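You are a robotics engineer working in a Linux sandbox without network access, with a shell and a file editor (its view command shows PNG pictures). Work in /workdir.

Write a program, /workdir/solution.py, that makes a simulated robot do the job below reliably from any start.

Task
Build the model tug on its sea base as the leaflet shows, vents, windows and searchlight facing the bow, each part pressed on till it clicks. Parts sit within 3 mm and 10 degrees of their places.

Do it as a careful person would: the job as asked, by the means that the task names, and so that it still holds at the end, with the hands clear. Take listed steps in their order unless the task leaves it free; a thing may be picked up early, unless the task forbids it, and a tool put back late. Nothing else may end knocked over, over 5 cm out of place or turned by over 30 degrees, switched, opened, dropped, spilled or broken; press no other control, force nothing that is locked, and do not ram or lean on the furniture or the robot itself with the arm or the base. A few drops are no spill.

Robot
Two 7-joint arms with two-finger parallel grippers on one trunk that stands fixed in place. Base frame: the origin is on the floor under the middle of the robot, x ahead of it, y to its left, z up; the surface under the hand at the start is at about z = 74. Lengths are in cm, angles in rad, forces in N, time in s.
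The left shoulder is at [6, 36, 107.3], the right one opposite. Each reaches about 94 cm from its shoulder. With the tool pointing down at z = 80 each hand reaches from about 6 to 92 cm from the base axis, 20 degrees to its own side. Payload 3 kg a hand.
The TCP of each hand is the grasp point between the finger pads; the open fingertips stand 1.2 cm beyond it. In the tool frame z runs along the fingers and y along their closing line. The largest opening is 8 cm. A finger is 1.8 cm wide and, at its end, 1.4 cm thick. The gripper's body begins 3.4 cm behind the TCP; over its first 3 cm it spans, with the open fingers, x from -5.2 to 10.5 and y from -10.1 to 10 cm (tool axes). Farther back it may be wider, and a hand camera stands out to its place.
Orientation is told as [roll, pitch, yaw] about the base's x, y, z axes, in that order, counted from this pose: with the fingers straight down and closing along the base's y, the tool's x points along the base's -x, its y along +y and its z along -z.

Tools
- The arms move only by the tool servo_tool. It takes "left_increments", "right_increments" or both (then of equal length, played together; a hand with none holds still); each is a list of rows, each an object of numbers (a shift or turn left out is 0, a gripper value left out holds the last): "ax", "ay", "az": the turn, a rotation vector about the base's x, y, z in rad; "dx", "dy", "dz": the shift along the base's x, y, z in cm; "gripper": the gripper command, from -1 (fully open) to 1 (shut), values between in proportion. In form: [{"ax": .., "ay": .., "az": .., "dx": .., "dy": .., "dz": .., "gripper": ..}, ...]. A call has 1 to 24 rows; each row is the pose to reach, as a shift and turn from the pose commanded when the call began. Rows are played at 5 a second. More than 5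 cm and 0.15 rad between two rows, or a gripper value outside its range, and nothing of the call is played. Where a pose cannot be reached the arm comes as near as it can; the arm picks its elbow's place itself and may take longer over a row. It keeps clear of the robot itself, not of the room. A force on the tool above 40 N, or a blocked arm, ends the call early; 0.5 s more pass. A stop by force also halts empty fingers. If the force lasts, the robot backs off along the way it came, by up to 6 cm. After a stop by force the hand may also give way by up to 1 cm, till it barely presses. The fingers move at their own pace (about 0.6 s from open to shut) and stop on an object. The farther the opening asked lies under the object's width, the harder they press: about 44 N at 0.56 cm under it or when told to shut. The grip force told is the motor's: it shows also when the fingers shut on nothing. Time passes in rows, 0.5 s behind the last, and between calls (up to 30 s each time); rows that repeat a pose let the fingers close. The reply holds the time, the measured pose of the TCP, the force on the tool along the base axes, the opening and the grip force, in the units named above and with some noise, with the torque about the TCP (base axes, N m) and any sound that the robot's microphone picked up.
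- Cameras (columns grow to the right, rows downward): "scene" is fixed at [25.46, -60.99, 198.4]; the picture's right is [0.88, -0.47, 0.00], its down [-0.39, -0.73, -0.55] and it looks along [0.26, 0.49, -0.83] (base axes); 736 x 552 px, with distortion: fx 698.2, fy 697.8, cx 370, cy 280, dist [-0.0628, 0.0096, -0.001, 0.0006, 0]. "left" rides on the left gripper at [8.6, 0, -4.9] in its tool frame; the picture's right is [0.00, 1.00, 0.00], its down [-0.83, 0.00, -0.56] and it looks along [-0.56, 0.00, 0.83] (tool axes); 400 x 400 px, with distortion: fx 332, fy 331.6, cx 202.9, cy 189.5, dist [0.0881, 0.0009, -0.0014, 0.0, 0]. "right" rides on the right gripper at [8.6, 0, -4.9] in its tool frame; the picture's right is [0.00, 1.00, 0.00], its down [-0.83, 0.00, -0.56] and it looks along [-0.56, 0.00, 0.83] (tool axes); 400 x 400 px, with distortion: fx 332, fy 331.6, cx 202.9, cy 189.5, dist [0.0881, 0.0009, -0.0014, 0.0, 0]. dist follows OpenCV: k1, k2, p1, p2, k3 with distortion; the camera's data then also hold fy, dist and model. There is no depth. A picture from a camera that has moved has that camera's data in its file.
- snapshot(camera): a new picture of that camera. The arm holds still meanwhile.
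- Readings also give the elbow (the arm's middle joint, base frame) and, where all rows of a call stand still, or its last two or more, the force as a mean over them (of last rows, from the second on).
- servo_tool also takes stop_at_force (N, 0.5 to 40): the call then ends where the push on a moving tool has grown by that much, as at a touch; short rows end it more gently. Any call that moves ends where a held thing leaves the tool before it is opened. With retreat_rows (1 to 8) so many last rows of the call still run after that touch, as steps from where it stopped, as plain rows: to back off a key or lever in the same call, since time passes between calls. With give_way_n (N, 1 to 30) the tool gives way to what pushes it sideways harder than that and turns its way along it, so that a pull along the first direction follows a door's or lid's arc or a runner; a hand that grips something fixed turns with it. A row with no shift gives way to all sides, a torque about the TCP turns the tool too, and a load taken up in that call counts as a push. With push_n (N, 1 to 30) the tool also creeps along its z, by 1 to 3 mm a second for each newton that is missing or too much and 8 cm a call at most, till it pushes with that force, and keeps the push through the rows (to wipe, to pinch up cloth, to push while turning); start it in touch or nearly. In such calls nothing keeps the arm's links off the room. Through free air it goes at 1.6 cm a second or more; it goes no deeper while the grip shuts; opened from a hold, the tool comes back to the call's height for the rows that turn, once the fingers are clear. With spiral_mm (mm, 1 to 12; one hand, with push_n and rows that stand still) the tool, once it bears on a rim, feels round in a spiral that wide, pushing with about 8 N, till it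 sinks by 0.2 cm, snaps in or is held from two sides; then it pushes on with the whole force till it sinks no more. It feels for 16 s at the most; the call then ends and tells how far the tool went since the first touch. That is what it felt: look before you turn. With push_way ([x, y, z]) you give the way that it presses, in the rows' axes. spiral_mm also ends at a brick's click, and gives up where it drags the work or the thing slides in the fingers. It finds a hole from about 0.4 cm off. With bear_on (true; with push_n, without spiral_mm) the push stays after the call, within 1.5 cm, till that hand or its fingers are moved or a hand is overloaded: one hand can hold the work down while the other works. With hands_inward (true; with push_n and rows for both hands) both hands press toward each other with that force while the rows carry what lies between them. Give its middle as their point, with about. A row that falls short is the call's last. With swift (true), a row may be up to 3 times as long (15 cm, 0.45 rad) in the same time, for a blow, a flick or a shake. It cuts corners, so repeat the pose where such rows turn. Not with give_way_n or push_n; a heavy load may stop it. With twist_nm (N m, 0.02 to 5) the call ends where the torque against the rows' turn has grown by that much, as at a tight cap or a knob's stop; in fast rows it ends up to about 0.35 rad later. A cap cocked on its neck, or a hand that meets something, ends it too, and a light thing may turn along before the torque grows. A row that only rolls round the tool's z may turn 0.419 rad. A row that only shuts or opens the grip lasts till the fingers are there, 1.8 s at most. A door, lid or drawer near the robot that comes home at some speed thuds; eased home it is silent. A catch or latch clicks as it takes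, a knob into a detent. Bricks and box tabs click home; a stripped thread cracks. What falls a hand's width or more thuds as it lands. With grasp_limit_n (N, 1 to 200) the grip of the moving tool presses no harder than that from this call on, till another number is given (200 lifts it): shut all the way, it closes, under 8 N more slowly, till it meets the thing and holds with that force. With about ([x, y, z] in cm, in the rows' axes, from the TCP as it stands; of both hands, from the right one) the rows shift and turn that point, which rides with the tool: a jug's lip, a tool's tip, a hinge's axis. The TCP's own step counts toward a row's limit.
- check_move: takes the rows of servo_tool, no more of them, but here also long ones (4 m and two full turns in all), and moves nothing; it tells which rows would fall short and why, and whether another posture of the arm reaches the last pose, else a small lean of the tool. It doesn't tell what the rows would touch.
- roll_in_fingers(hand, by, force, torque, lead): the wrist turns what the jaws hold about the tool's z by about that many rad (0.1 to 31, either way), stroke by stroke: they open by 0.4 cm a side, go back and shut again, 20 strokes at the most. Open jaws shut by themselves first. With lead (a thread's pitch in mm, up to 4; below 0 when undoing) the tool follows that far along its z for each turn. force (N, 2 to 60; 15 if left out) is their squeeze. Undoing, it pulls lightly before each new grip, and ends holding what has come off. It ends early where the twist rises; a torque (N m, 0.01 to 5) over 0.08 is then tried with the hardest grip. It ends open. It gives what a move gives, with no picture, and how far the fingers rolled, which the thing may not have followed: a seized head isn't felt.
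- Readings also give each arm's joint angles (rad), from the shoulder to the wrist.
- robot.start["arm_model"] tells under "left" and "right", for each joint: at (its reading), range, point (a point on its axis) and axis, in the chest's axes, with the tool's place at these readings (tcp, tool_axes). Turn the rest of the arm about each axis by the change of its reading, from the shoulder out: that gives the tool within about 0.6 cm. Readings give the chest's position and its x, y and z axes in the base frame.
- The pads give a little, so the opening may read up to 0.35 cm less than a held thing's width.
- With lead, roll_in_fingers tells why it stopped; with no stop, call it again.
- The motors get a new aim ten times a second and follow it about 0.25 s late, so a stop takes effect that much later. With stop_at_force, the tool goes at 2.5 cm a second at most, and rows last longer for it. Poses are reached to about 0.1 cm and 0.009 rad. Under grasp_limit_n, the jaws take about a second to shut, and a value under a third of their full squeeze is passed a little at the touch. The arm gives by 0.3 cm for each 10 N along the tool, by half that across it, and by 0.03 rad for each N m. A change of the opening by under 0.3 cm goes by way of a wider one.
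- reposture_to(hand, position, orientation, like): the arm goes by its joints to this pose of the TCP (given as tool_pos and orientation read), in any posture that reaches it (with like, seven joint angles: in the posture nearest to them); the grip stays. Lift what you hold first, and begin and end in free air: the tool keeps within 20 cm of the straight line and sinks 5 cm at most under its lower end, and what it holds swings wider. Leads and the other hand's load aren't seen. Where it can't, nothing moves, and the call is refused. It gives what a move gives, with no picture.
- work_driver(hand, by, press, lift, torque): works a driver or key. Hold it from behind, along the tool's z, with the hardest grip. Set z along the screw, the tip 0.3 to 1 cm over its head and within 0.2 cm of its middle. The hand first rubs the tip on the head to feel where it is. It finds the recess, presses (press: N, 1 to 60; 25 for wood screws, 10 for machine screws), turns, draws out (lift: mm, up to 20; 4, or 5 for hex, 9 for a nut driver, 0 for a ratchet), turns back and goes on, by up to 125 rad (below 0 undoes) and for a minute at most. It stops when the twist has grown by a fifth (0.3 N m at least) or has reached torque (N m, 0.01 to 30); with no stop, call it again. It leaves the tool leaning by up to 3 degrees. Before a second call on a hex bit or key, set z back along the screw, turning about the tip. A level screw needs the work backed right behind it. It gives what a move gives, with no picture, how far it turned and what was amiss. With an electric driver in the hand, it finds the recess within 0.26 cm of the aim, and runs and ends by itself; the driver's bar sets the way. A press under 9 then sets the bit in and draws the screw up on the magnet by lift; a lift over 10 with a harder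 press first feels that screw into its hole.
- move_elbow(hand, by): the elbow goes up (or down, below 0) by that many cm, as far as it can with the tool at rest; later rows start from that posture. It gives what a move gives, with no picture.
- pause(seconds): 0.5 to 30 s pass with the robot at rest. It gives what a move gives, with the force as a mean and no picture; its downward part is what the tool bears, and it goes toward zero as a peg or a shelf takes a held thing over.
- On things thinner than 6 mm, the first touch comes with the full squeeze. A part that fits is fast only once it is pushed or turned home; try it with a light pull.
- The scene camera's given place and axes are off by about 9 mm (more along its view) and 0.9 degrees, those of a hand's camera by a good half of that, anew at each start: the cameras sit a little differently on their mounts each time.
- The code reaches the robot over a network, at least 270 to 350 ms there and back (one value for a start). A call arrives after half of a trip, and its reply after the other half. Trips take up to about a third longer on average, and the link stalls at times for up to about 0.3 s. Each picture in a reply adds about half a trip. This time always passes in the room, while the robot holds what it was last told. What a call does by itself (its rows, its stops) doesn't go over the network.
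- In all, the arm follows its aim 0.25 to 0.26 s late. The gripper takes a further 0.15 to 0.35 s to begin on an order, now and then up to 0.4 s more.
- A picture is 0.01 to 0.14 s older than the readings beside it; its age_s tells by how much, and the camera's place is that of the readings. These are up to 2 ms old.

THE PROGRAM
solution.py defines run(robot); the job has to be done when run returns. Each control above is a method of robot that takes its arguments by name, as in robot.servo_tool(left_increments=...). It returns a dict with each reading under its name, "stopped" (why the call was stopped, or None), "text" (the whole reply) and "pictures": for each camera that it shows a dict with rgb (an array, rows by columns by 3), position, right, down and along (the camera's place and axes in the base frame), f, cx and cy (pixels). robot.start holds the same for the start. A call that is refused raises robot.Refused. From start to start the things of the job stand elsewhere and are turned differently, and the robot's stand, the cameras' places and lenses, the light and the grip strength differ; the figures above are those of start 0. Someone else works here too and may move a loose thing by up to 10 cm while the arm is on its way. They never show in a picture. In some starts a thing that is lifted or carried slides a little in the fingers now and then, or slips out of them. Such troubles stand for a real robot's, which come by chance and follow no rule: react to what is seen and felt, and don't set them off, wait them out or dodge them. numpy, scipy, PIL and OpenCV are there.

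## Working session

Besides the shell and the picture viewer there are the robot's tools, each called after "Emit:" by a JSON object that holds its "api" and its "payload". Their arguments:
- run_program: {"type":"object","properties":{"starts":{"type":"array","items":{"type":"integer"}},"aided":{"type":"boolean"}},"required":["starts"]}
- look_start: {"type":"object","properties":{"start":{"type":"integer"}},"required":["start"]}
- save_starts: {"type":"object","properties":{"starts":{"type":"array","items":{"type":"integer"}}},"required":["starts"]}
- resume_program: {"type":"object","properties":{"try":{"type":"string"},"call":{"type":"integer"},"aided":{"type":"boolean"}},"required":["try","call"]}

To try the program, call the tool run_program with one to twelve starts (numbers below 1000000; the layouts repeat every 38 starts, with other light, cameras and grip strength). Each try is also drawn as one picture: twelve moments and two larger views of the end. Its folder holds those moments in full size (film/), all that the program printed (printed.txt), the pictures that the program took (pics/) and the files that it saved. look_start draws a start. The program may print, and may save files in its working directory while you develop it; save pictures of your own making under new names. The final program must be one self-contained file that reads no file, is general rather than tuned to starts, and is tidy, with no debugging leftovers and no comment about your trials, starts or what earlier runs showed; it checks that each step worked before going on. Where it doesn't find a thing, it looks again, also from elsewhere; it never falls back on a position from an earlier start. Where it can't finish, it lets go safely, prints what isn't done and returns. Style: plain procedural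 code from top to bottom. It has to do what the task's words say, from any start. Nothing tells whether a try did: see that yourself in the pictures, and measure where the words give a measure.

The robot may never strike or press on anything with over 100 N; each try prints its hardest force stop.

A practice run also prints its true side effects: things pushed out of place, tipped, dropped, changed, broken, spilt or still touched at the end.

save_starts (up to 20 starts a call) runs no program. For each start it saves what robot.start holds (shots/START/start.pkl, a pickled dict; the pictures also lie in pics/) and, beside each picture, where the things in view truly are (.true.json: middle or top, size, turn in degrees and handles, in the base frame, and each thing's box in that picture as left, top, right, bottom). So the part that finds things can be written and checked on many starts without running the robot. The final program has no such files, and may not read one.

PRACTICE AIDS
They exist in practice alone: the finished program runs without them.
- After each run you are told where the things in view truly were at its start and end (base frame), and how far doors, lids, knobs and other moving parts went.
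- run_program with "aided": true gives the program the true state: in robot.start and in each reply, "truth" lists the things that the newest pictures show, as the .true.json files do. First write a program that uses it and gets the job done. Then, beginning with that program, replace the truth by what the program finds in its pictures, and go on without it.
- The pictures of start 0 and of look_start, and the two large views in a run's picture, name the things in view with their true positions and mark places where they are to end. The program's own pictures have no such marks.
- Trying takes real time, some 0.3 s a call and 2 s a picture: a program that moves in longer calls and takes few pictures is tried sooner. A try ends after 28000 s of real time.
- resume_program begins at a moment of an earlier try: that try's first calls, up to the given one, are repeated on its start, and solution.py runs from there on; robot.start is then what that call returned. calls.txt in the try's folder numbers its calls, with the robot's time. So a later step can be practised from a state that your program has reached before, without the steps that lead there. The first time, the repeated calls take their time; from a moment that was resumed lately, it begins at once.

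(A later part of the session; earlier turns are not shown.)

```bash
cd /workdir; wc -l src/*.py dev/tail.py; cat build.sh; cat src/a_head.py src/b_parts.py src/c_arm.py
```

```text
  135 src/a_head.py
  108 src/b_parts.py
  116 src/c_arm.py
   54 src/d_see.py
  116 src/e_fit.py
  212 src/f_room.py
  197 src/g_plan.py
  449 src/h_job.py
   90 dev/tail.py
 1477 total
#!/bin/bash
# build.sh [dev]: joins src/*.py into solution.py; with "dev" the logging tail is added
cd /workdir; cat src/*.py > solution.py; [ "$1" = dev ] && cat dev/tail.py >> solution.py; python3 -c "exec(open('solution.py').read())" && wc -l solution.py
"""Builds the model steam tug on its sea base, in the leaflet's order."""
from itertools import product

import cv2
import numpy as np
from scipy.optimize import least_squares
from scipy.spatial import ConvexHull, cKDTree
from scipy.spatial.transform import Rotation

# Lengths are in cm, angles in rad, forces in N. A pose is a 4 x 4 matrix.
TABLE_Z = 74.0
UP = np.array([0.0, 0.0, 1.0])
TOOL_DOWN = np.diag([-1.0, 1.0, -1.0])


# ---------------------------------------------------------------- poses

def pose_of(position=(0, 0, 0), rotation=np.eye(3)):
    pose = np.eye(4)
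    pose[:3, :3], pose[:3, 3] = rotation, position
    return pose


def turn(vector):
    return cv2.Rodrigues(np.asarray(vector, float))[0]


def turn_vector(rotation):
    return Rotation.from_matrix(rotation[:3, :3]).as_rotvec()


def upright(x, y, z, yaw):
    return pose_of((x, y, z), turn(UP * yaw))


def yaw_of(pose):
    return np.arctan2(pose[1, 0], pose[0, 0])


def tilt_of(pose):
    return np.arccos(np.clip(pose[2, 2], -1, 1))


def wrap(angle):
    return (angle + np.pi) % (2 * np.pi) - np.pi


def inverse(pose):
    return pose_of(-pose[:3, :3].T @ pose[:3, 3], pose[:3, :3].T)


def carry(pose, points):
    return np.asarray(points) @ pose[:3, :3].T + pose[:3, 3]


def shifted(pose, shift):
    return pose_of(pose[:3, 3] + shift, pose[:3, :3])


def unit(vectors):
    return vectors / (np.linalg.norm(vectors, axis=-1, keepdims=True) + 1e-12)


# ---------------------------------------------------------------- shapes

def block(x0, x1, y0, y1, z0, z1):
    return np.array([(x, y, z) for x in (x0, x1) for y in (y0, y1) for z in (z0, z1)], float)


def lathe(profile, axis=2, centre=(0, 0, 0), sides=20):
    """A round body from (place along the axis, radius) pairs."""
    angles = (np.arange(sides) + 0.5) * 2 * np.pi / sides
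    rings = [np.c_[r * np.cos(angles), r * np.sin(angles), np.full(sides, h)] for h, r in profile]
    return np.roll(np.vstack(rings), axis + 1, axis=1) + centre


def loft(outline, levels):
    """A body from half an outline and (height, length scale, width scale) levels."""
    ring = np.vstack([outline, np.array(outline) * (1, -1)])
    return np.vstack([np.c_[ring * (sx, sy), np.full(len(ring), z)] for z, sx, sy in levels])


def peg(x, y, z, length, width, height, bevel=0.13, slope=0.25):
    body = block(-length / 2, length / 2, -width / 2, width / 2, 0, height - slope)
    top = block(bevel - length / 2, length / 2 - bevel, bevel - width / 2, width / 2 - bevel, height, height)
    return np.vstack([body, top[::2]]) + (x, y, z)


def make_model(solids):
    """Faces and edges of a thing made of convex solids, each given as (corner points, colour)."""
    planes, first, colours, edges, corners = [], [], [], [], []
    for points, colour in solids:
        hull = ConvexHull(points)
        alike = np.abs(hull.equations[:, None] - hull.equations[None]).max(2) < 1e-4
        kept, face = np.unique(alike.argmax(1), return_inverse=True)
        face = face + len(planes)
        for i, neighbours in enumerate(hull.neighbors):
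            for k, j in enumerate(neighbours):
                if face[i] < face[j]:
                    edges.append([*(np.delete(hull.simplices[i], k) + len(corners)), face[i], face[j]])
        first.append(len(planes))
        planes.extend(hull.equations[kept])
        colours.extend([colour] * len(kept))
        corners.extend(points)
    corners = np.array(corners)
    low, high = corners.min(0), corners.max(0)
    return dict(planes=np.array(planes), first=np.array(first), last=np.r_[first[1:], len(planes)],
                colours=np.array(colours, float), edges=np.array(edges), corners=corners,
                bounds=np.array([[p.min(0), p.max(0)] for p, _ in solids]),
                middle=(low + high) / 2, radius=np.linalg.norm(high - low) / 2, low=low, high=high)


def cast(model, pose, origin, rays):
    """How far each ray runs till it meets the model, and the face that it meets (-1: none)."""
    start, way = carry(inverse(pose), origin), rays @ pose[:3, :3]
    way = np.where(np.abs(way) < 1e-9, 1e-9, way)
    depth, face = np.full(len(rays), np.inf), np.full(len(rays), -1)
    offset = model["middle"] - start
    near = np.flatnonzero(offset @ offset - (way @ offset) ** 2 < model["radius"] ** 2)
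    if len(near) == 0:
        return depth, face
    crossings = (model["bounds"] - start)[None] / way[near, None, None]
    in_box = crossings.min(2).max(2) <= crossings.max(2).min(2)
    for k in np.flatnonzero(in_box.any(0)):
        chosen = near[in_box[:, k]]
        planes = model["planes"][model["first"][k]:model["last"][k]]
        slope = way[chosen] @ planes[:, :3].T
        slope[np.abs(slope) < 1e-9] = 1e-9
        reach = -(planes[:, :3] @ start + planes[:, 3]) / slope
        entries = np.where(slope < 0, reach, -np.inf)
        enter, leave = entries.max(1), np.where(slope > 0, reach, np.inf).min(1)
        hit = (enter < leave) & (enter > 0) & (enter < depth[chosen])
        depth[chosen[hit]] = enter[hit]
        face[chosen[hit]] = entries.argmax(1)[hit] + model["first"][k]
    return depth, face


# ---------------------------------------------------------------- the kit
# A part's origin is the middle of its underside and its x points to the bow. Colours are multiples of the table's.

WHITE, GREY, BLACK = (2.0, 1.9, 1.7), (1.6, 1.52, 1.38), (0.35, 0.35, 0.35)
BRASS, WOOD, DARK_WOOD = (1.8, 1.48, 0.82), (1.1, 0.72, 0.5), (0.45, 0.37, 0.33)
RED, YELLOW, GREEN = (1.6, 0.55, 0.48), (2.0, 1.52, 0.5), (0.42, 0.72, 0.5)
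PINE, GLASS, SEA = (1.3, 0.92, 0.6), (1.5, 1.65, 1.65), (0.7, 1.15, 1.25)
UNKNOWN = (np.nan, np.nan, np.nan)

SEA_OUTLINE = [(-15.86, 3.7), (-15.42, 5.15), (-14.3, 6.19), (-12.94, 6.65), (11.08, 6.65), (12.73, 6.36),
               (14.63, 5.09), (15.61, 3.26), (15.84, 1.67)]
HULL_OUTLINE = [(-12.95, 0), (-12.5, 0.8), (-11.7, 1.45), (-10, 2.1), (-8, 2.5), (-5, 2.72), (0, 2.78), (3, 2.7),
                (5.5, 2.5), (8, 2.03), (10.5, 1.17), (12.95, 0)]
BOAT_OUTLINE = [(-1.73, 0), (-1.2, 0.47), (-0.6, 0.75), (0, 0.8), (0.6, 0.75), (1.2, 0.47), (1.73, 0)]

SOLIDS = {
    "base": [(loft(SEA_OUTLINE, [(0, 1.038, 1.086), (1.73, 1.038, 1.086)]), DARK_WOOD),
             (loft(SEA_OUTLINE, [(1.73, 1, 1), (2.4, 1, 1)]), SEA),
             (block(-3.5, 3.5, -7.3, -7, 0.34, 1.5), BRASS),
             (peg(-5, 1.2, 2.4, 4.0, 1.38, 0.9), GREY), (peg(5.5, 1.2, 2.4, 1.16, 1.38, 0.9), GREY),
             (peg(9.2, -4.3, 2.4, 0.78, 0.78, 0.7), GREY)],
    "hull": [(loft(HULL_OUTLINE, [(0, 0.95, 0.92), (0.74, 0.962, 0.94)]), (0.75, 0.32, 0.28)),
             (loft(HULL_OUTLINE, [(0.74, 0.962, 0.94), (2.5, 0.992, 0.987)]), GREEN),
             (loft(HULL_OUTLINE, [(2.5, 0.992, 0.987), (2.9, 0.998, 0.997)]), GREY),
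             (loft(HULL_OUTLINE, [(2.9, 0.998, 0.997), (3.0, 1, 1)]), GREEN),
             (loft(HULL_OUTLINE, [(2.9, 0.97, 0.9), (3.01, 0.97, 0.9)]), (1.15, 0.95, 0.72)),
             (peg(-9.8, 0, 3, 0.84, 1.26, 0.5), GREY), (peg(-3.5, 0, 3, 2.85, 1.25, 0.7), GREY),
             (peg(4.2, 0, 3, 1.03, 1.25, 0.7), GREY), (peg(9.1, 0, 3, 0.62, 0.62, 0.9), GREY)],
    "deckhouse": [(block(-6.85, 6.85, -1.77, 1.77, 0, 2.2), WHITE), (block(4, 5, -1.79, 1.79, 0.12, 1.86), WOOD),
                  *[(lathe([(-1.79, 0.33), (1.79, 0.33)], 1, (x, 0, 1.25), 10), BLACK) for x in (-5.2, -3, -0.8, 1.4)],
                  (peg(-5.1, 0, 2.2, 1.18, 0.43, 0.55), GREY), (peg(1, 0, 2.2, 0.89, 0.89, 0.87), GREY),
                  *[(peg(-2.2, y, 2.2, 0.39, 0.39, 0.68), GREY) for y in (-1.05, 1.05)],
                  (peg(4.7, 0, 2.2, 1.37, 0.98, 0.57), GREY)],
    "vent": [(lathe([(0, 0.69), (0.18, 0.69)]), WHITE), (lathe([(0.18, 0.56), (3.09, 0.56)]), WHITE),
             (lathe([(-0.66, 0.19), (-0.4, 0.55), (0, 0.71), (0.66, 0.75)], 0, (0, 0, 3.09)), WHITE),
             (lathe([(0.56, 0.63), (0.68, 0.63)], 0, (0, 0, 3.09)), RED)],
    "lifeboat": [(loft(BOAT_OUTLINE, [(0, 0.82, 0.86), (1.29, 1, 1)]), (1.9, 1.0, 0.5)),
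                 *[(block(x - 0.07, x + 0.07, -0.75, 0.75, 1.25, 1.33), WHITE) for x in (-0.6, 0.6)]],
    "smokestack": [(lathe([(0, 1.24), (0.3, 1.24)]), YELLOW), (lathe([(0.3, 1.1), (4.6, 1.1)]), YELLOW),
                   (lathe([(3.58, 1.12), (4.09, 1.12)]), RED), (lathe([(4.6, 1.13), (5.83, 1.13)]), BLACK)],
    "wheelhouse": [(block(-1.57, 1.57, -1.67, 1.67, 0, 2.6), WOOD),
                   (block(0.1, 1.3, -1.69, 1.69, 1.29, 2.3), GLASS),
                   *[(block(1.4, 1.59, y - 0.4, y + 0.4, 1.29, 2.3), GLASS) for y in (-1.05, 0, 1.05)],
                   (peg(0, 0, 2.6, 1.18, 0.77, 0.52), GREY)],
    "roof": [(block(-1.9, 1.9, -1.96, 1.96, 0, 0.92), (1.18, 1.18, 1.14)),
             (lathe([(0.92, 0.15), (1.76, 0.15)], 2, (0.8, 0, 0), 8), BRASS),
             (lathe([(0.31, 0.49), (1.28, 0.49)], 0, (0, 0, 1.76)), BRASS),
             (lathe([(1.28, 0.38), (1.33, 0.38)], 0, (0, 0, 1.76)), WHITE)],
    "mast": [(block(-0.73, 0.73, -0.73, 0.73, 0, 1.73), PINE), (lathe([(1.73, 0.36), (9.19, 0.23)], sides=12), PINE),
             (lathe([(9.19, 0.29), (9.7, 0.29)], sides=12), BRASS),
             (lathe([(-1.71, 0.155), (1.71, 0.155)], 1, (0, 0, 7.38), 8), PINE)],
    "winch": [(block(-0.99, 0.99, -1.28, 1.28, 0, 0.74), BLACK),
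              *[(block(-0.78, 0.78, y * 1.07, y * 1.29, 0.74, 2.05), BLACK) for y in (-1, 1)],
              (lathe([(-1.07, 0.59), (1.07, 0.59)], 1, (0, 0, 1.42)), BRASS)],
    "buoy": [(lathe([(0, 1.15), (1.2, 1.15)]), RED), (lathe([(1.2, 0.8), (3.19, 0.27)]), RED),
             (lathe([(3.19, 0.39), (3.77, 0.39)], sides=12), WHITE)],
    "leaflet": [(block(0, 21, -21.8, 21.8, 0, 4), (0.7, 0.5, 0.36)),
                (np.array([(x, y, z) for x, z in ((0.5, 4.4), (0.6, 4), (19.7, 4), (19.7, 30.6)) for y in (-21, 21)]),
                 GREY)],
}
MODELS = {kind: make_model(solids) for kind, solids in SOLIDS.items()}

# The leaflet's steps: the part's name, its kind and its seat in the sea base's frame.
STEPS = [("hull", "hull", (0, 1.2, 2.4)),
         ("deckhouse", "deckhouse", (0, 1.2, 5.4)),
         ("port vent", "vent", (-2.2, 2.25, 7.6)),
         ("starboard vent", "vent", (-2.2, 0.15, 7.6)),
         ("lifeboat", "lifeboat", (-5.1, 1.2, 7.6)),
         ("smokestack", "smokestack", (1, 1.2, 7.6)),
         ("wheelhouse", "wheelhouse", (5, 1.2, 7.6)),
         ("roof", "roof", (5, 1.2, 10.2)),
         ("mast", "mast", (9.1, 1.2, 5.4)),
         ("winch", "winch", (-9.8, 1.2, 5.4)),
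         ("buoy", "buoy", (9.2, -4.3, 2.4))]
# How many turns of a part fit its peg alike. The round ones have a square socket underneath.
SYMMETRY = {"lifeboat": 2, "mast": 2, "winch": 2, "smokestack": 4, "buoy": 4}
ROUND = ("smokestack", "buoy")
LONG = ("hull", "deckhouse")
# The quarter turns after which a part looks nearly the same.
LOOKALIKES = {"hull": (0, 2), "deckhouse": (0, 2), "vent": (0, 1, 2, 3), "wheelhouse": (0, 1, 2, 3),
              "roof": (0, 1, 2, 3), "mast": (0, 1), "winch": (0, 1)}
# Ways to hold a standing part: the fingers' closing line (degrees from the bow), the TCP's x and z, the part's width
# there, and how much less the grip is liked.
ALL_ROUND = range(0, 180, 15)
GRIPS = {"hull": [(90, 0, 2.3, 5.6, 0), (90, 2.5, 2.3, 5.5, 1), (90, -3, 2.3, 5.5, 1)],
         "deckhouse": [(90, x, 1.6, 3.55, 0.4 * abs(x)) for x in (0, -2, 2, -4, 4)],
         "vent": [(angle, 0, 1.9, 1.12, 0.6 * abs(np.sin(np.radians(2 * angle)))) for angle in ALL_ROUND],
         "lifeboat": [(90, 0, 1.45, 1.55, 0), (0, 0, 1.45, 3.4, 2)],
         "smokestack": [(angle, 0, 5.1, 2.25, 0) for angle in ALL_ROUND],
         "wheelhouse": [(90, 0, 2.0, 3.35, 0), (0, 0, 2.0, 3.15, 1)],
         "roof": [(90, 0, 1.35, 3.92, 0), (0, 0, 1.35, 3.8, 1)],
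         "mast": [(0, 0, 7.4, 0.5, 0), (90, 0, 9.0, 0.5, 2)],
         "winch": [(90, 0, 1.6, 2.57, 0), (0, 0, 1.5, 1.9, 1.5)],
         "buoy": [(angle, 0, 1.35, 2.3, 0) for angle in ALL_ROUND]}
# Pegs by which the long parts can be drawn along the table, given in the same way.
PEG_GRIPS = {"hull": [(0, -3.5, 4.3, 2.85, 0), (0, 4.2, 4.3, 1.03, 1), (90, -3.5, 4.3, 1.25, 0)],
             "deckhouse": [(0, 1, 3.5, 0.89, 0), (90, 1, 3.5, 0.89, 0)]}
# Where fingertips can press on a seated part: x, z and the fingers' opening.
TOUCHES = {"hull": [(0.8, 3, 0), (-11.9, 3, 0), (-5.6, 3, 4.1)],
           "deckhouse": [(-0.7, 2.2, 0), (-5.1, 2.2, 2.2), (-5.8, 2.2, 2.2)],
           "vent": [(0.1, 3.8, 0), (-0.3, 3.8, 0)], "lifeboat": [(0, 1.33, 0)], "smokestack": [(0, 5.83, 0)],
           "wheelhouse": [(0, 3.12, 0)], "roof": [(-0.2, 2.25, 0)], "mast": [(0, 9.7, 0)], "winch": [(0, 2.05, 0)],
           "buoy": [(0, 3.77, 0)]}
# Small joints click under a light push; a harder one levers the joints below them open.
PUSH = {"hull": 10, "deckhouse": 6}
LIGHT_PUSH = 4


# ---------------------------------------------------------------- the arms

HANDS = ("left", "right")
SIDE = {"left": 1, "right": -1}
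OTHER = {"left": "right", "right": "left"}
ARM_LENGTH, WRIST_BACK, WRIST_OFFSET = 71.9, 20.7, 8.8
ROW_SHIFT, ROW_TURN = 4.5, 0.135

rig = {}     # the robot, its last readings, the hand cameras' mounts and the sounds heard


def tool_at(position, yaw, lean=(0, 0, 0)):
    """A tool pose: fingers down, turned by yaw, then leant by a turn about the room's axes."""
    return pose_of(position, turn(lean) @ turn(UP * yaw) @ TOOL_DOWN)


def tool_pose(hand):
    return rig["pose"][hand]


def opening(hand):
    return rig["reading"][f"{hand}_gripper_width"]


def note(reply):
    """Keeps a reply's readings and sounds."""
    rig["reading"].update({key: value for key, value in reply.items() if key.startswith(HANDS)})
    for hand in HANDS:
        rotation = Rotation.from_euler("xyz", rig["reading"][f"{hand}_orientation"]).as_matrix()
        rig["pose"][hand] = pose_of(rig["reading"][f"{hand}_tool_pos"], rotation @ TOOL_DOWN)
    for line in reply["text"].splitlines():
        if line.startswith("heard"):
            rig["heard"] += [word.strip(",.") for word in line.split()[1:]]
    return reply


def shoulder(hand):
    return np.add(rig["start"]["chest position"], rig["start"]["arm_model"][hand]["point"][1])


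def wrist_window(hand, position):
    """The middle and half width of the tool yaws that the last joint allows at a place."""
    arm = rig["start"]["arm_model"][hand]
    way = position - shoulder(hand)
    low, high = arm["range"][6]
    return np.arctan2(way[1], way[0]) + np.sign(arm["axis"][6][2]) * (low + high) / 2, (high - low) / 2


def coordinates(hand, pose):
    """A tool pose as position, yaw (counted the way that the wrist has to turn) and lean."""
    rotation = pose[:3, :3] @ TOOL_DOWN
    middle, _ = wrist_window(hand, pose[:3, 3])
    yaw = np.arctan2(rotation[1, 0] - rotation[0, 1], rotation[0, 0] + rotation[1, 1])
    return np.r_[pose[:3, 3], middle + wrap(yaw - middle), turn_vector(rotation @ turn(-UP * yaw))]


def reach_to_spare(hand, pose):
    """How far (cm) a tool pose lies inside the arm's reach; a wrist near its stop counts as well."""
    along = pose[:3, 2]
    way = pose[:3, 3] - WRIST_BACK * along - shoulder(hand)
    stretch = np.hypot(way @ along, np.linalg.norm(way - (way @ along) * along) - WRIST_OFFSET)
    middle, half = wrist_window(hand, pose[:3, 3])
    return min(ARM_LENGTH - stretch, 10 * (half - 0.25 - abs(coordinates(hand, pose)[3] - middle)),
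               SIDE[hand] * pose[1, 3] + 26)


def path_through(hand, poses, pace=1.0):
    """The poses of the rows that lead through the given ones, gently at both ends."""
    points = np.array([coordinates(hand, pose) for pose in poses])
    steps = np.diff(points, axis=0)
    lengths = np.maximum(np.linalg.norm(steps[:, :3], axis=1) / ROW_SHIFT,
                         (np.abs(steps[:, 3]) + np.linalg.norm(steps[:, 4:], axis=1)) / ROW_TURN)
    marks = np.r_[0, np.cumsum(lengths + 1e-6)]
    speeds = np.r_[0.5, np.ones(max(0, int(np.ceil(marks[-1] / pace - 1.15)))), 0.5, 0.15]
    places = np.cumsum(speeds) / speeds.sum() * marks[-1]
    rows = np.array([np.interp(places, marks, column) for column in points.T]).T
    return [tool_at(row[:3], row[3], row[4:]) for row in rows]


def rows_from(origin, poses, width=None):
    names = ("dx", "dy", "dz", "ax", "ay", "az")
    grip = {} if width is None else {"gripper": float(np.clip(1 - width / 4, -1, 1))}
    return [dict(zip(names, map(float, np.r_[pose[:3, 3] - origin[:3, 3],
                                             turn_vector(pose[:3, :3] @ origin[:3, :3].T)])), **grip) for pose in poses]


def servo(hand, rows, **options):
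    return note(rig["robot"].servo_tool(**{f"{hand}_increments": rows}, **options))


def move(hand, *poses, width=None, pace=1.0, **options):
    """Moves the tool through the poses and lets it settle. Tells whether it got there."""
    origin = tool_pose(hand)
    path = path_through(hand, [origin, *poses], pace) + [poses[-1]] * 2
    for first in range(0, len(path), 24):
        stretch = path[first:first + 24]
        if servo(hand, rows_from(origin, stretch, width), **options)["stopped"]:
            return False
        origin = stretch[-1]
    return np.linalg.norm(tool_pose(hand)[:3, 3] - origin[:3, 3]) < 1


def set_opening(hand, width, **options):
    servo(hand, rows_from(np.eye(4), [np.eye(4)] * 2, width), **options)


def hand_boxes(width):
    """The fingers, the gripper's body, its camera and the wrist, as (low, high) corners in the tool frame."""
    fingers = [((-x, side * width / 2, z0), (x, side * (width / 2 + thick), z1)) for side in (-1, 1)
               for x, thick, z0, z1 in ((0.9, 1.45, -0.3, 1.2), (1.0, 2.0, -1.6, -0.3), (1.05, 2.7, -3.4, -1.6))]
    body = [((-2.0, -10.2, -6), (2.0, 10.2, -3.4)), ((-3.2, -10.4, -12), (3.2, 10.4, -6)),
            ((-5.3, -2.2, -9), (0, 2.2, -4.6)), ((0, -0.8, -9), (8, 0.8, -5)), ((6.6, -1.8, -8), (10.5, 1.8, -3.4)),
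            ((-6, -6, -28), (6, 6, -10))]
    return np.sort(np.array(fingers + body, float), axis=1)
```

```bash
cd /workdir; cat src/d_see.py src/e_fit.py
```

```text
# ---------------------------------------------------------------- the hand cameras

def camera_frame(picture):
    u, _, vt = np.linalg.svd(np.array([picture["right"], picture["down"], picture["along"]], float).T)
    return pose_of(picture["position"], u @ vt)


def view_of(hand, picture):
    frame = camera_frame(picture)
    lens = np.array([[picture["f"], 0, picture["cx"]], [0, picture["fy"], picture["cy"]], [0, 0, 1]], float)
    return dict(hand=hand, rgb=np.asarray(picture["rgb"])[..., :3], frame=frame, lens=lens, width=opening(hand),
                dist=np.array(picture["dist"], float), tool=frame @ inverse(rig["mount"][hand]))


def take_view(hand):
    return view_of(hand, note(rig["robot"].snapshot(camera=hand))["pictures"][hand])


def camera_of(view):
    return view["frame"] @ rig["trim"][view["hand"]]


def project(view, points):
    """The pixels of points in the room; what lies far off the camera's axis lands outside the picture."""
    local = carry(inverse(camera_of(view)), points)
    x, y = (np.clip(local[..., i] / np.maximum(local[..., 2], 0.01), -1, 1) for i in (0, 1))
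    k1, k2, p1, p2, k3 = view["dist"]
    r = x * x + y * y
    gain = 1 + r * (k1 + r * (k2 + r * k3))
    bent = np.stack([x * gain + 2 * p1 * x * y + p2 * (r + 2 * x * x),
                     y * gain + 2 * p2 * x * y + p1 * (r + 2 * y * y)], -1)
    return bent * view["lens"].diagonal()[:2] + view["lens"][:2, 2]


def rays_through(view, pixels):
    flat = cv2.undistortPoints(np.reshape(pixels, (-1, 1, 2)).astype(float), view["lens"], view["dist"])[:, 0]
    return unit(np.c_[flat, np.ones(len(flat))] @ camera_of(view)[:3, :3].T)


def on_plane(view, pixels, z):
    origin, rays = camera_of(view)[:3, 3], rays_through(view, pixels)
    return origin + rays * ((z - origin[2]) / np.minimum(rays[:, 2], -0.01))[:, None]


def inside(view, pixels, border=0):
    return ((pixels >= border) & (pixels <= np.array(view["rgb"].shape[1::-1]) - 1 - border)).all(-1)


def aimed_at(hand, target, distance, yaw, pitch=0.0):
    """The tool pose that puts a point in the middle of the hand's picture; pitch makes the view steeper."""
    pose = tool_at((0, 0, 0), yaw, turn(UP * yaw) @ (0, pitch, 0))
    return shifted(pose, target - carry(pose @ rig["mount"][hand], (0, 0, distance)))


# ---------------------------------------------------------------- fitting shapes to pictures
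# A scene is a list of (model, pose) that stand on the table.

def fingers_in(view):
    """The camera's own fingers as a scene, a little larger than they are."""
    solids = [(block(*(box + [[-0.1], [0.1]]).T.ravel()), UNKNOWN) for box in hand_boxes(view["width"])[:6]]
    if "fingers" not in view:
        view["fingers"] = [(make_model(solids), view["tool"])]
    return view["fingers"]


def render(scene, origin, rays):
    """The depth and the colour that each ray meets."""
    nearest, colours = np.full(len(rays), np.inf), np.ones((len(rays), 3))
    for model, pose in scene:
        depth, face = cast(model, pose, origin, rays)
        hit = depth < nearest
        nearest[hit] = depth[hit]
        colours[hit] = lit(model["colours"][face[hit]], model["planes"][face[hit], :3] @ pose[2, :3])
    return nearest, colours


def lit(colours, upward):
    """Colours as they show on faces that look up by so much: the light comes from above and leaves a sheen."""
    return colours * (0.5 + 0.45 * upward.clip(-0.6, 1))[..., None] + 0.3 * upward.clip(0, 1)[..., None]


def visible_edges(model, pose, view, others, spacing=4):
    """Points on the model's edges that show in a view: in its frame, their pixels, normals and colour steps."""
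    origin = camera_of(view)[:3, 3]
    eye, edges, planes = carry(inverse(pose), origin), model["edges"], model["planes"]
    facing = (planes[:, :3] @ eye + planes[:, 3] > 0)[edges[:, 2:]]
    sharp = (planes[edges[:, 2], :3] * planes[edges[:, 3], :3]).sum(1) < 0.8
    edges = edges[facing.any(1) & (sharp | ~facing.all(1))]
    a, b = model["corners"][edges[:, 0]], model["corners"][edges[:, 1]]
    lengths = view["lens"][0, 0] * np.linalg.norm(unit(b - eye) - unit(a - eye), axis=1) + 1e-9
    ends = np.cumsum(lengths)
    spacing = np.clip(ends[-1] / 150, 1.5, spacing)
    places = np.arange(spacing / 2, ends[-1], spacing)
    k = np.searchsorted(ends, places)
    local = b[k] + (a[k] - b[k]) * ((ends[k] - places) / lengths[k])[:, None]
    pixels = project(view, carry(pose, local))
    along = unit(project(view, carry(pose, local + 0.01 * unit(b[k] - a[k]))) - pixels)
    shown = inside(view, pixels, 4)
    local, pixels, normals = local[shown], pixels[shown], along[shown, ::-1] * (-1, 1)
    if len(local) == 0:
        return local, pixels, normals, local
    ways = carry(pose, local) - origin
    rays = np.vstack([unit(ways), rays_through(view, pixels + normals), rays_through(view, pixels - normals)])
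    depth, colours = render([(model, pose), *others, *fingers_in(view)], origin, rays)
    steps = np.subtract(*colours.reshape(3, -1, 3)[1:])
    shown = (depth[:len(ways)] > np.linalg.norm(ways, axis=1) - 0.05) & (np.linalg.norm(steps, axis=1) > 0.25)
    return local[shown], pixels[shown], normals[shown], unit(steps[shown])


def find_edges(view, pixels, normals, steps, reach):
    """How far along its normal each pixel's colour step truly lies, and how clear it is (0 to 1)."""
    offsets = np.arange(-reach - 1, reach + 1.01, 0.5)
    image, profile = view["rgb"].astype(np.float32), 0
    for aside in (-1, 0, 1):
        spots = (pixels + aside * normals[:, ::-1] * (1, -1))[:, None] + offsets[:, None] * normals[:, None]
        profile = profile + cv2.remap(image, spots.astype(np.float32), None, cv2.INTER_CUBIC,
                                      borderMode=cv2.BORDER_REPLICATE) / 3
    slope = ((profile[:, 2:] - profile[:, :-2]) * steps[:, None]).sum(2)
    before, here, after, offsets = slope[:, :-2], slope[:, 1:-1], slope[:, 2:], offsets[2:-2]
    scores = np.where((here >= after) & (here > before), here * np.exp(-0.8 * (offsets / reach) ** 2), 0)
    best = np.arange(len(scores)), scores.argmax(1)
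    bend = np.minimum(before - 2 * here + after, -1e-6)[best]
    clear = np.clip(scores[best] / 12, 0, 1) * (scores[best] > 3)
    return offsets[best[1]] + np.clip(0.25 * (before - after)[best] / bend, -0.5, 0.5), clear


def nudge(values):
    return pose_of(values[:3], turn(values[3:]))


ON_TABLE = (3, 3, 1e-4, 1e-5, 1e-5, 0.5)


def fit_pose(model, pose, views, others=(), reaches=(6, 3, 2), doubt=ON_TABLE, axes=np.eye(3), trimmed=()):
    """Moves a pose till the model's edges lie on those in the views, and with it the trimmed hands' cameras.
    doubt tells how far it may be off along and about the axes. Gives the pose and the share of edges that fit."""
    pivot = pose_of(carry(pose, model["middle"]), axes)
    scale = np.r_[doubt, [1, 1, 1, 0.015, 0.015, 0.015] * len(trimmed)]
    trims, values = dict(rig["trim"]), np.zeros(len(scale))

    def apply(values):
        changes = (values * scale).reshape(-1, 6)
        rig["trim"].update({hand: trims[hand] @ nudge(change) for hand, change in zip(trimmed, changes[1:])})
        return pivot @ nudge(changes[0]) @ inverse(pivot) @ pose

    def misses(values, found):
        moved = apply(values)
        return np.concatenate([((project(view, carry(moved, local)) - goal) * normals).sum(1)
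                               for view, local, goal, normals, _ in found])

    for reach in reaches:
        found = []
        for view in views:
            local, pixels, normals, steps = visible_edges(model, apply(values), view, others)
            if len(local):
                offsets, clear = find_edges(view, pixels, normals, steps, reach)
                found.append((view, local, pixels + offsets[:, None] * normals, normals, clear))
        if not found:
            return pose, 0.0
        clear, miss = np.concatenate([entry[4] for entry in found]), misses(values, found)
        slopes = np.array([(misses(values + step, found) - miss) / 1e-3 for step in 1e-3 * np.eye(len(scale))]).T
        step, left = np.zeros(len(scale)), miss
        for softness in (reach / 2, reach / 3, reach / 4, reach / 4):
            weighted = slopes.T * (0.2 * clear / (1 + (left / softness) ** 2))
            step = -np.linalg.solve(weighted @ slopes + np.eye(len(scale)), weighted @ miss + values)
            left = miss + slopes @ step
        values = values + step
    return apply(values), float(np.mean((np.abs(left) < 1.3) & (clear > 0)))
```

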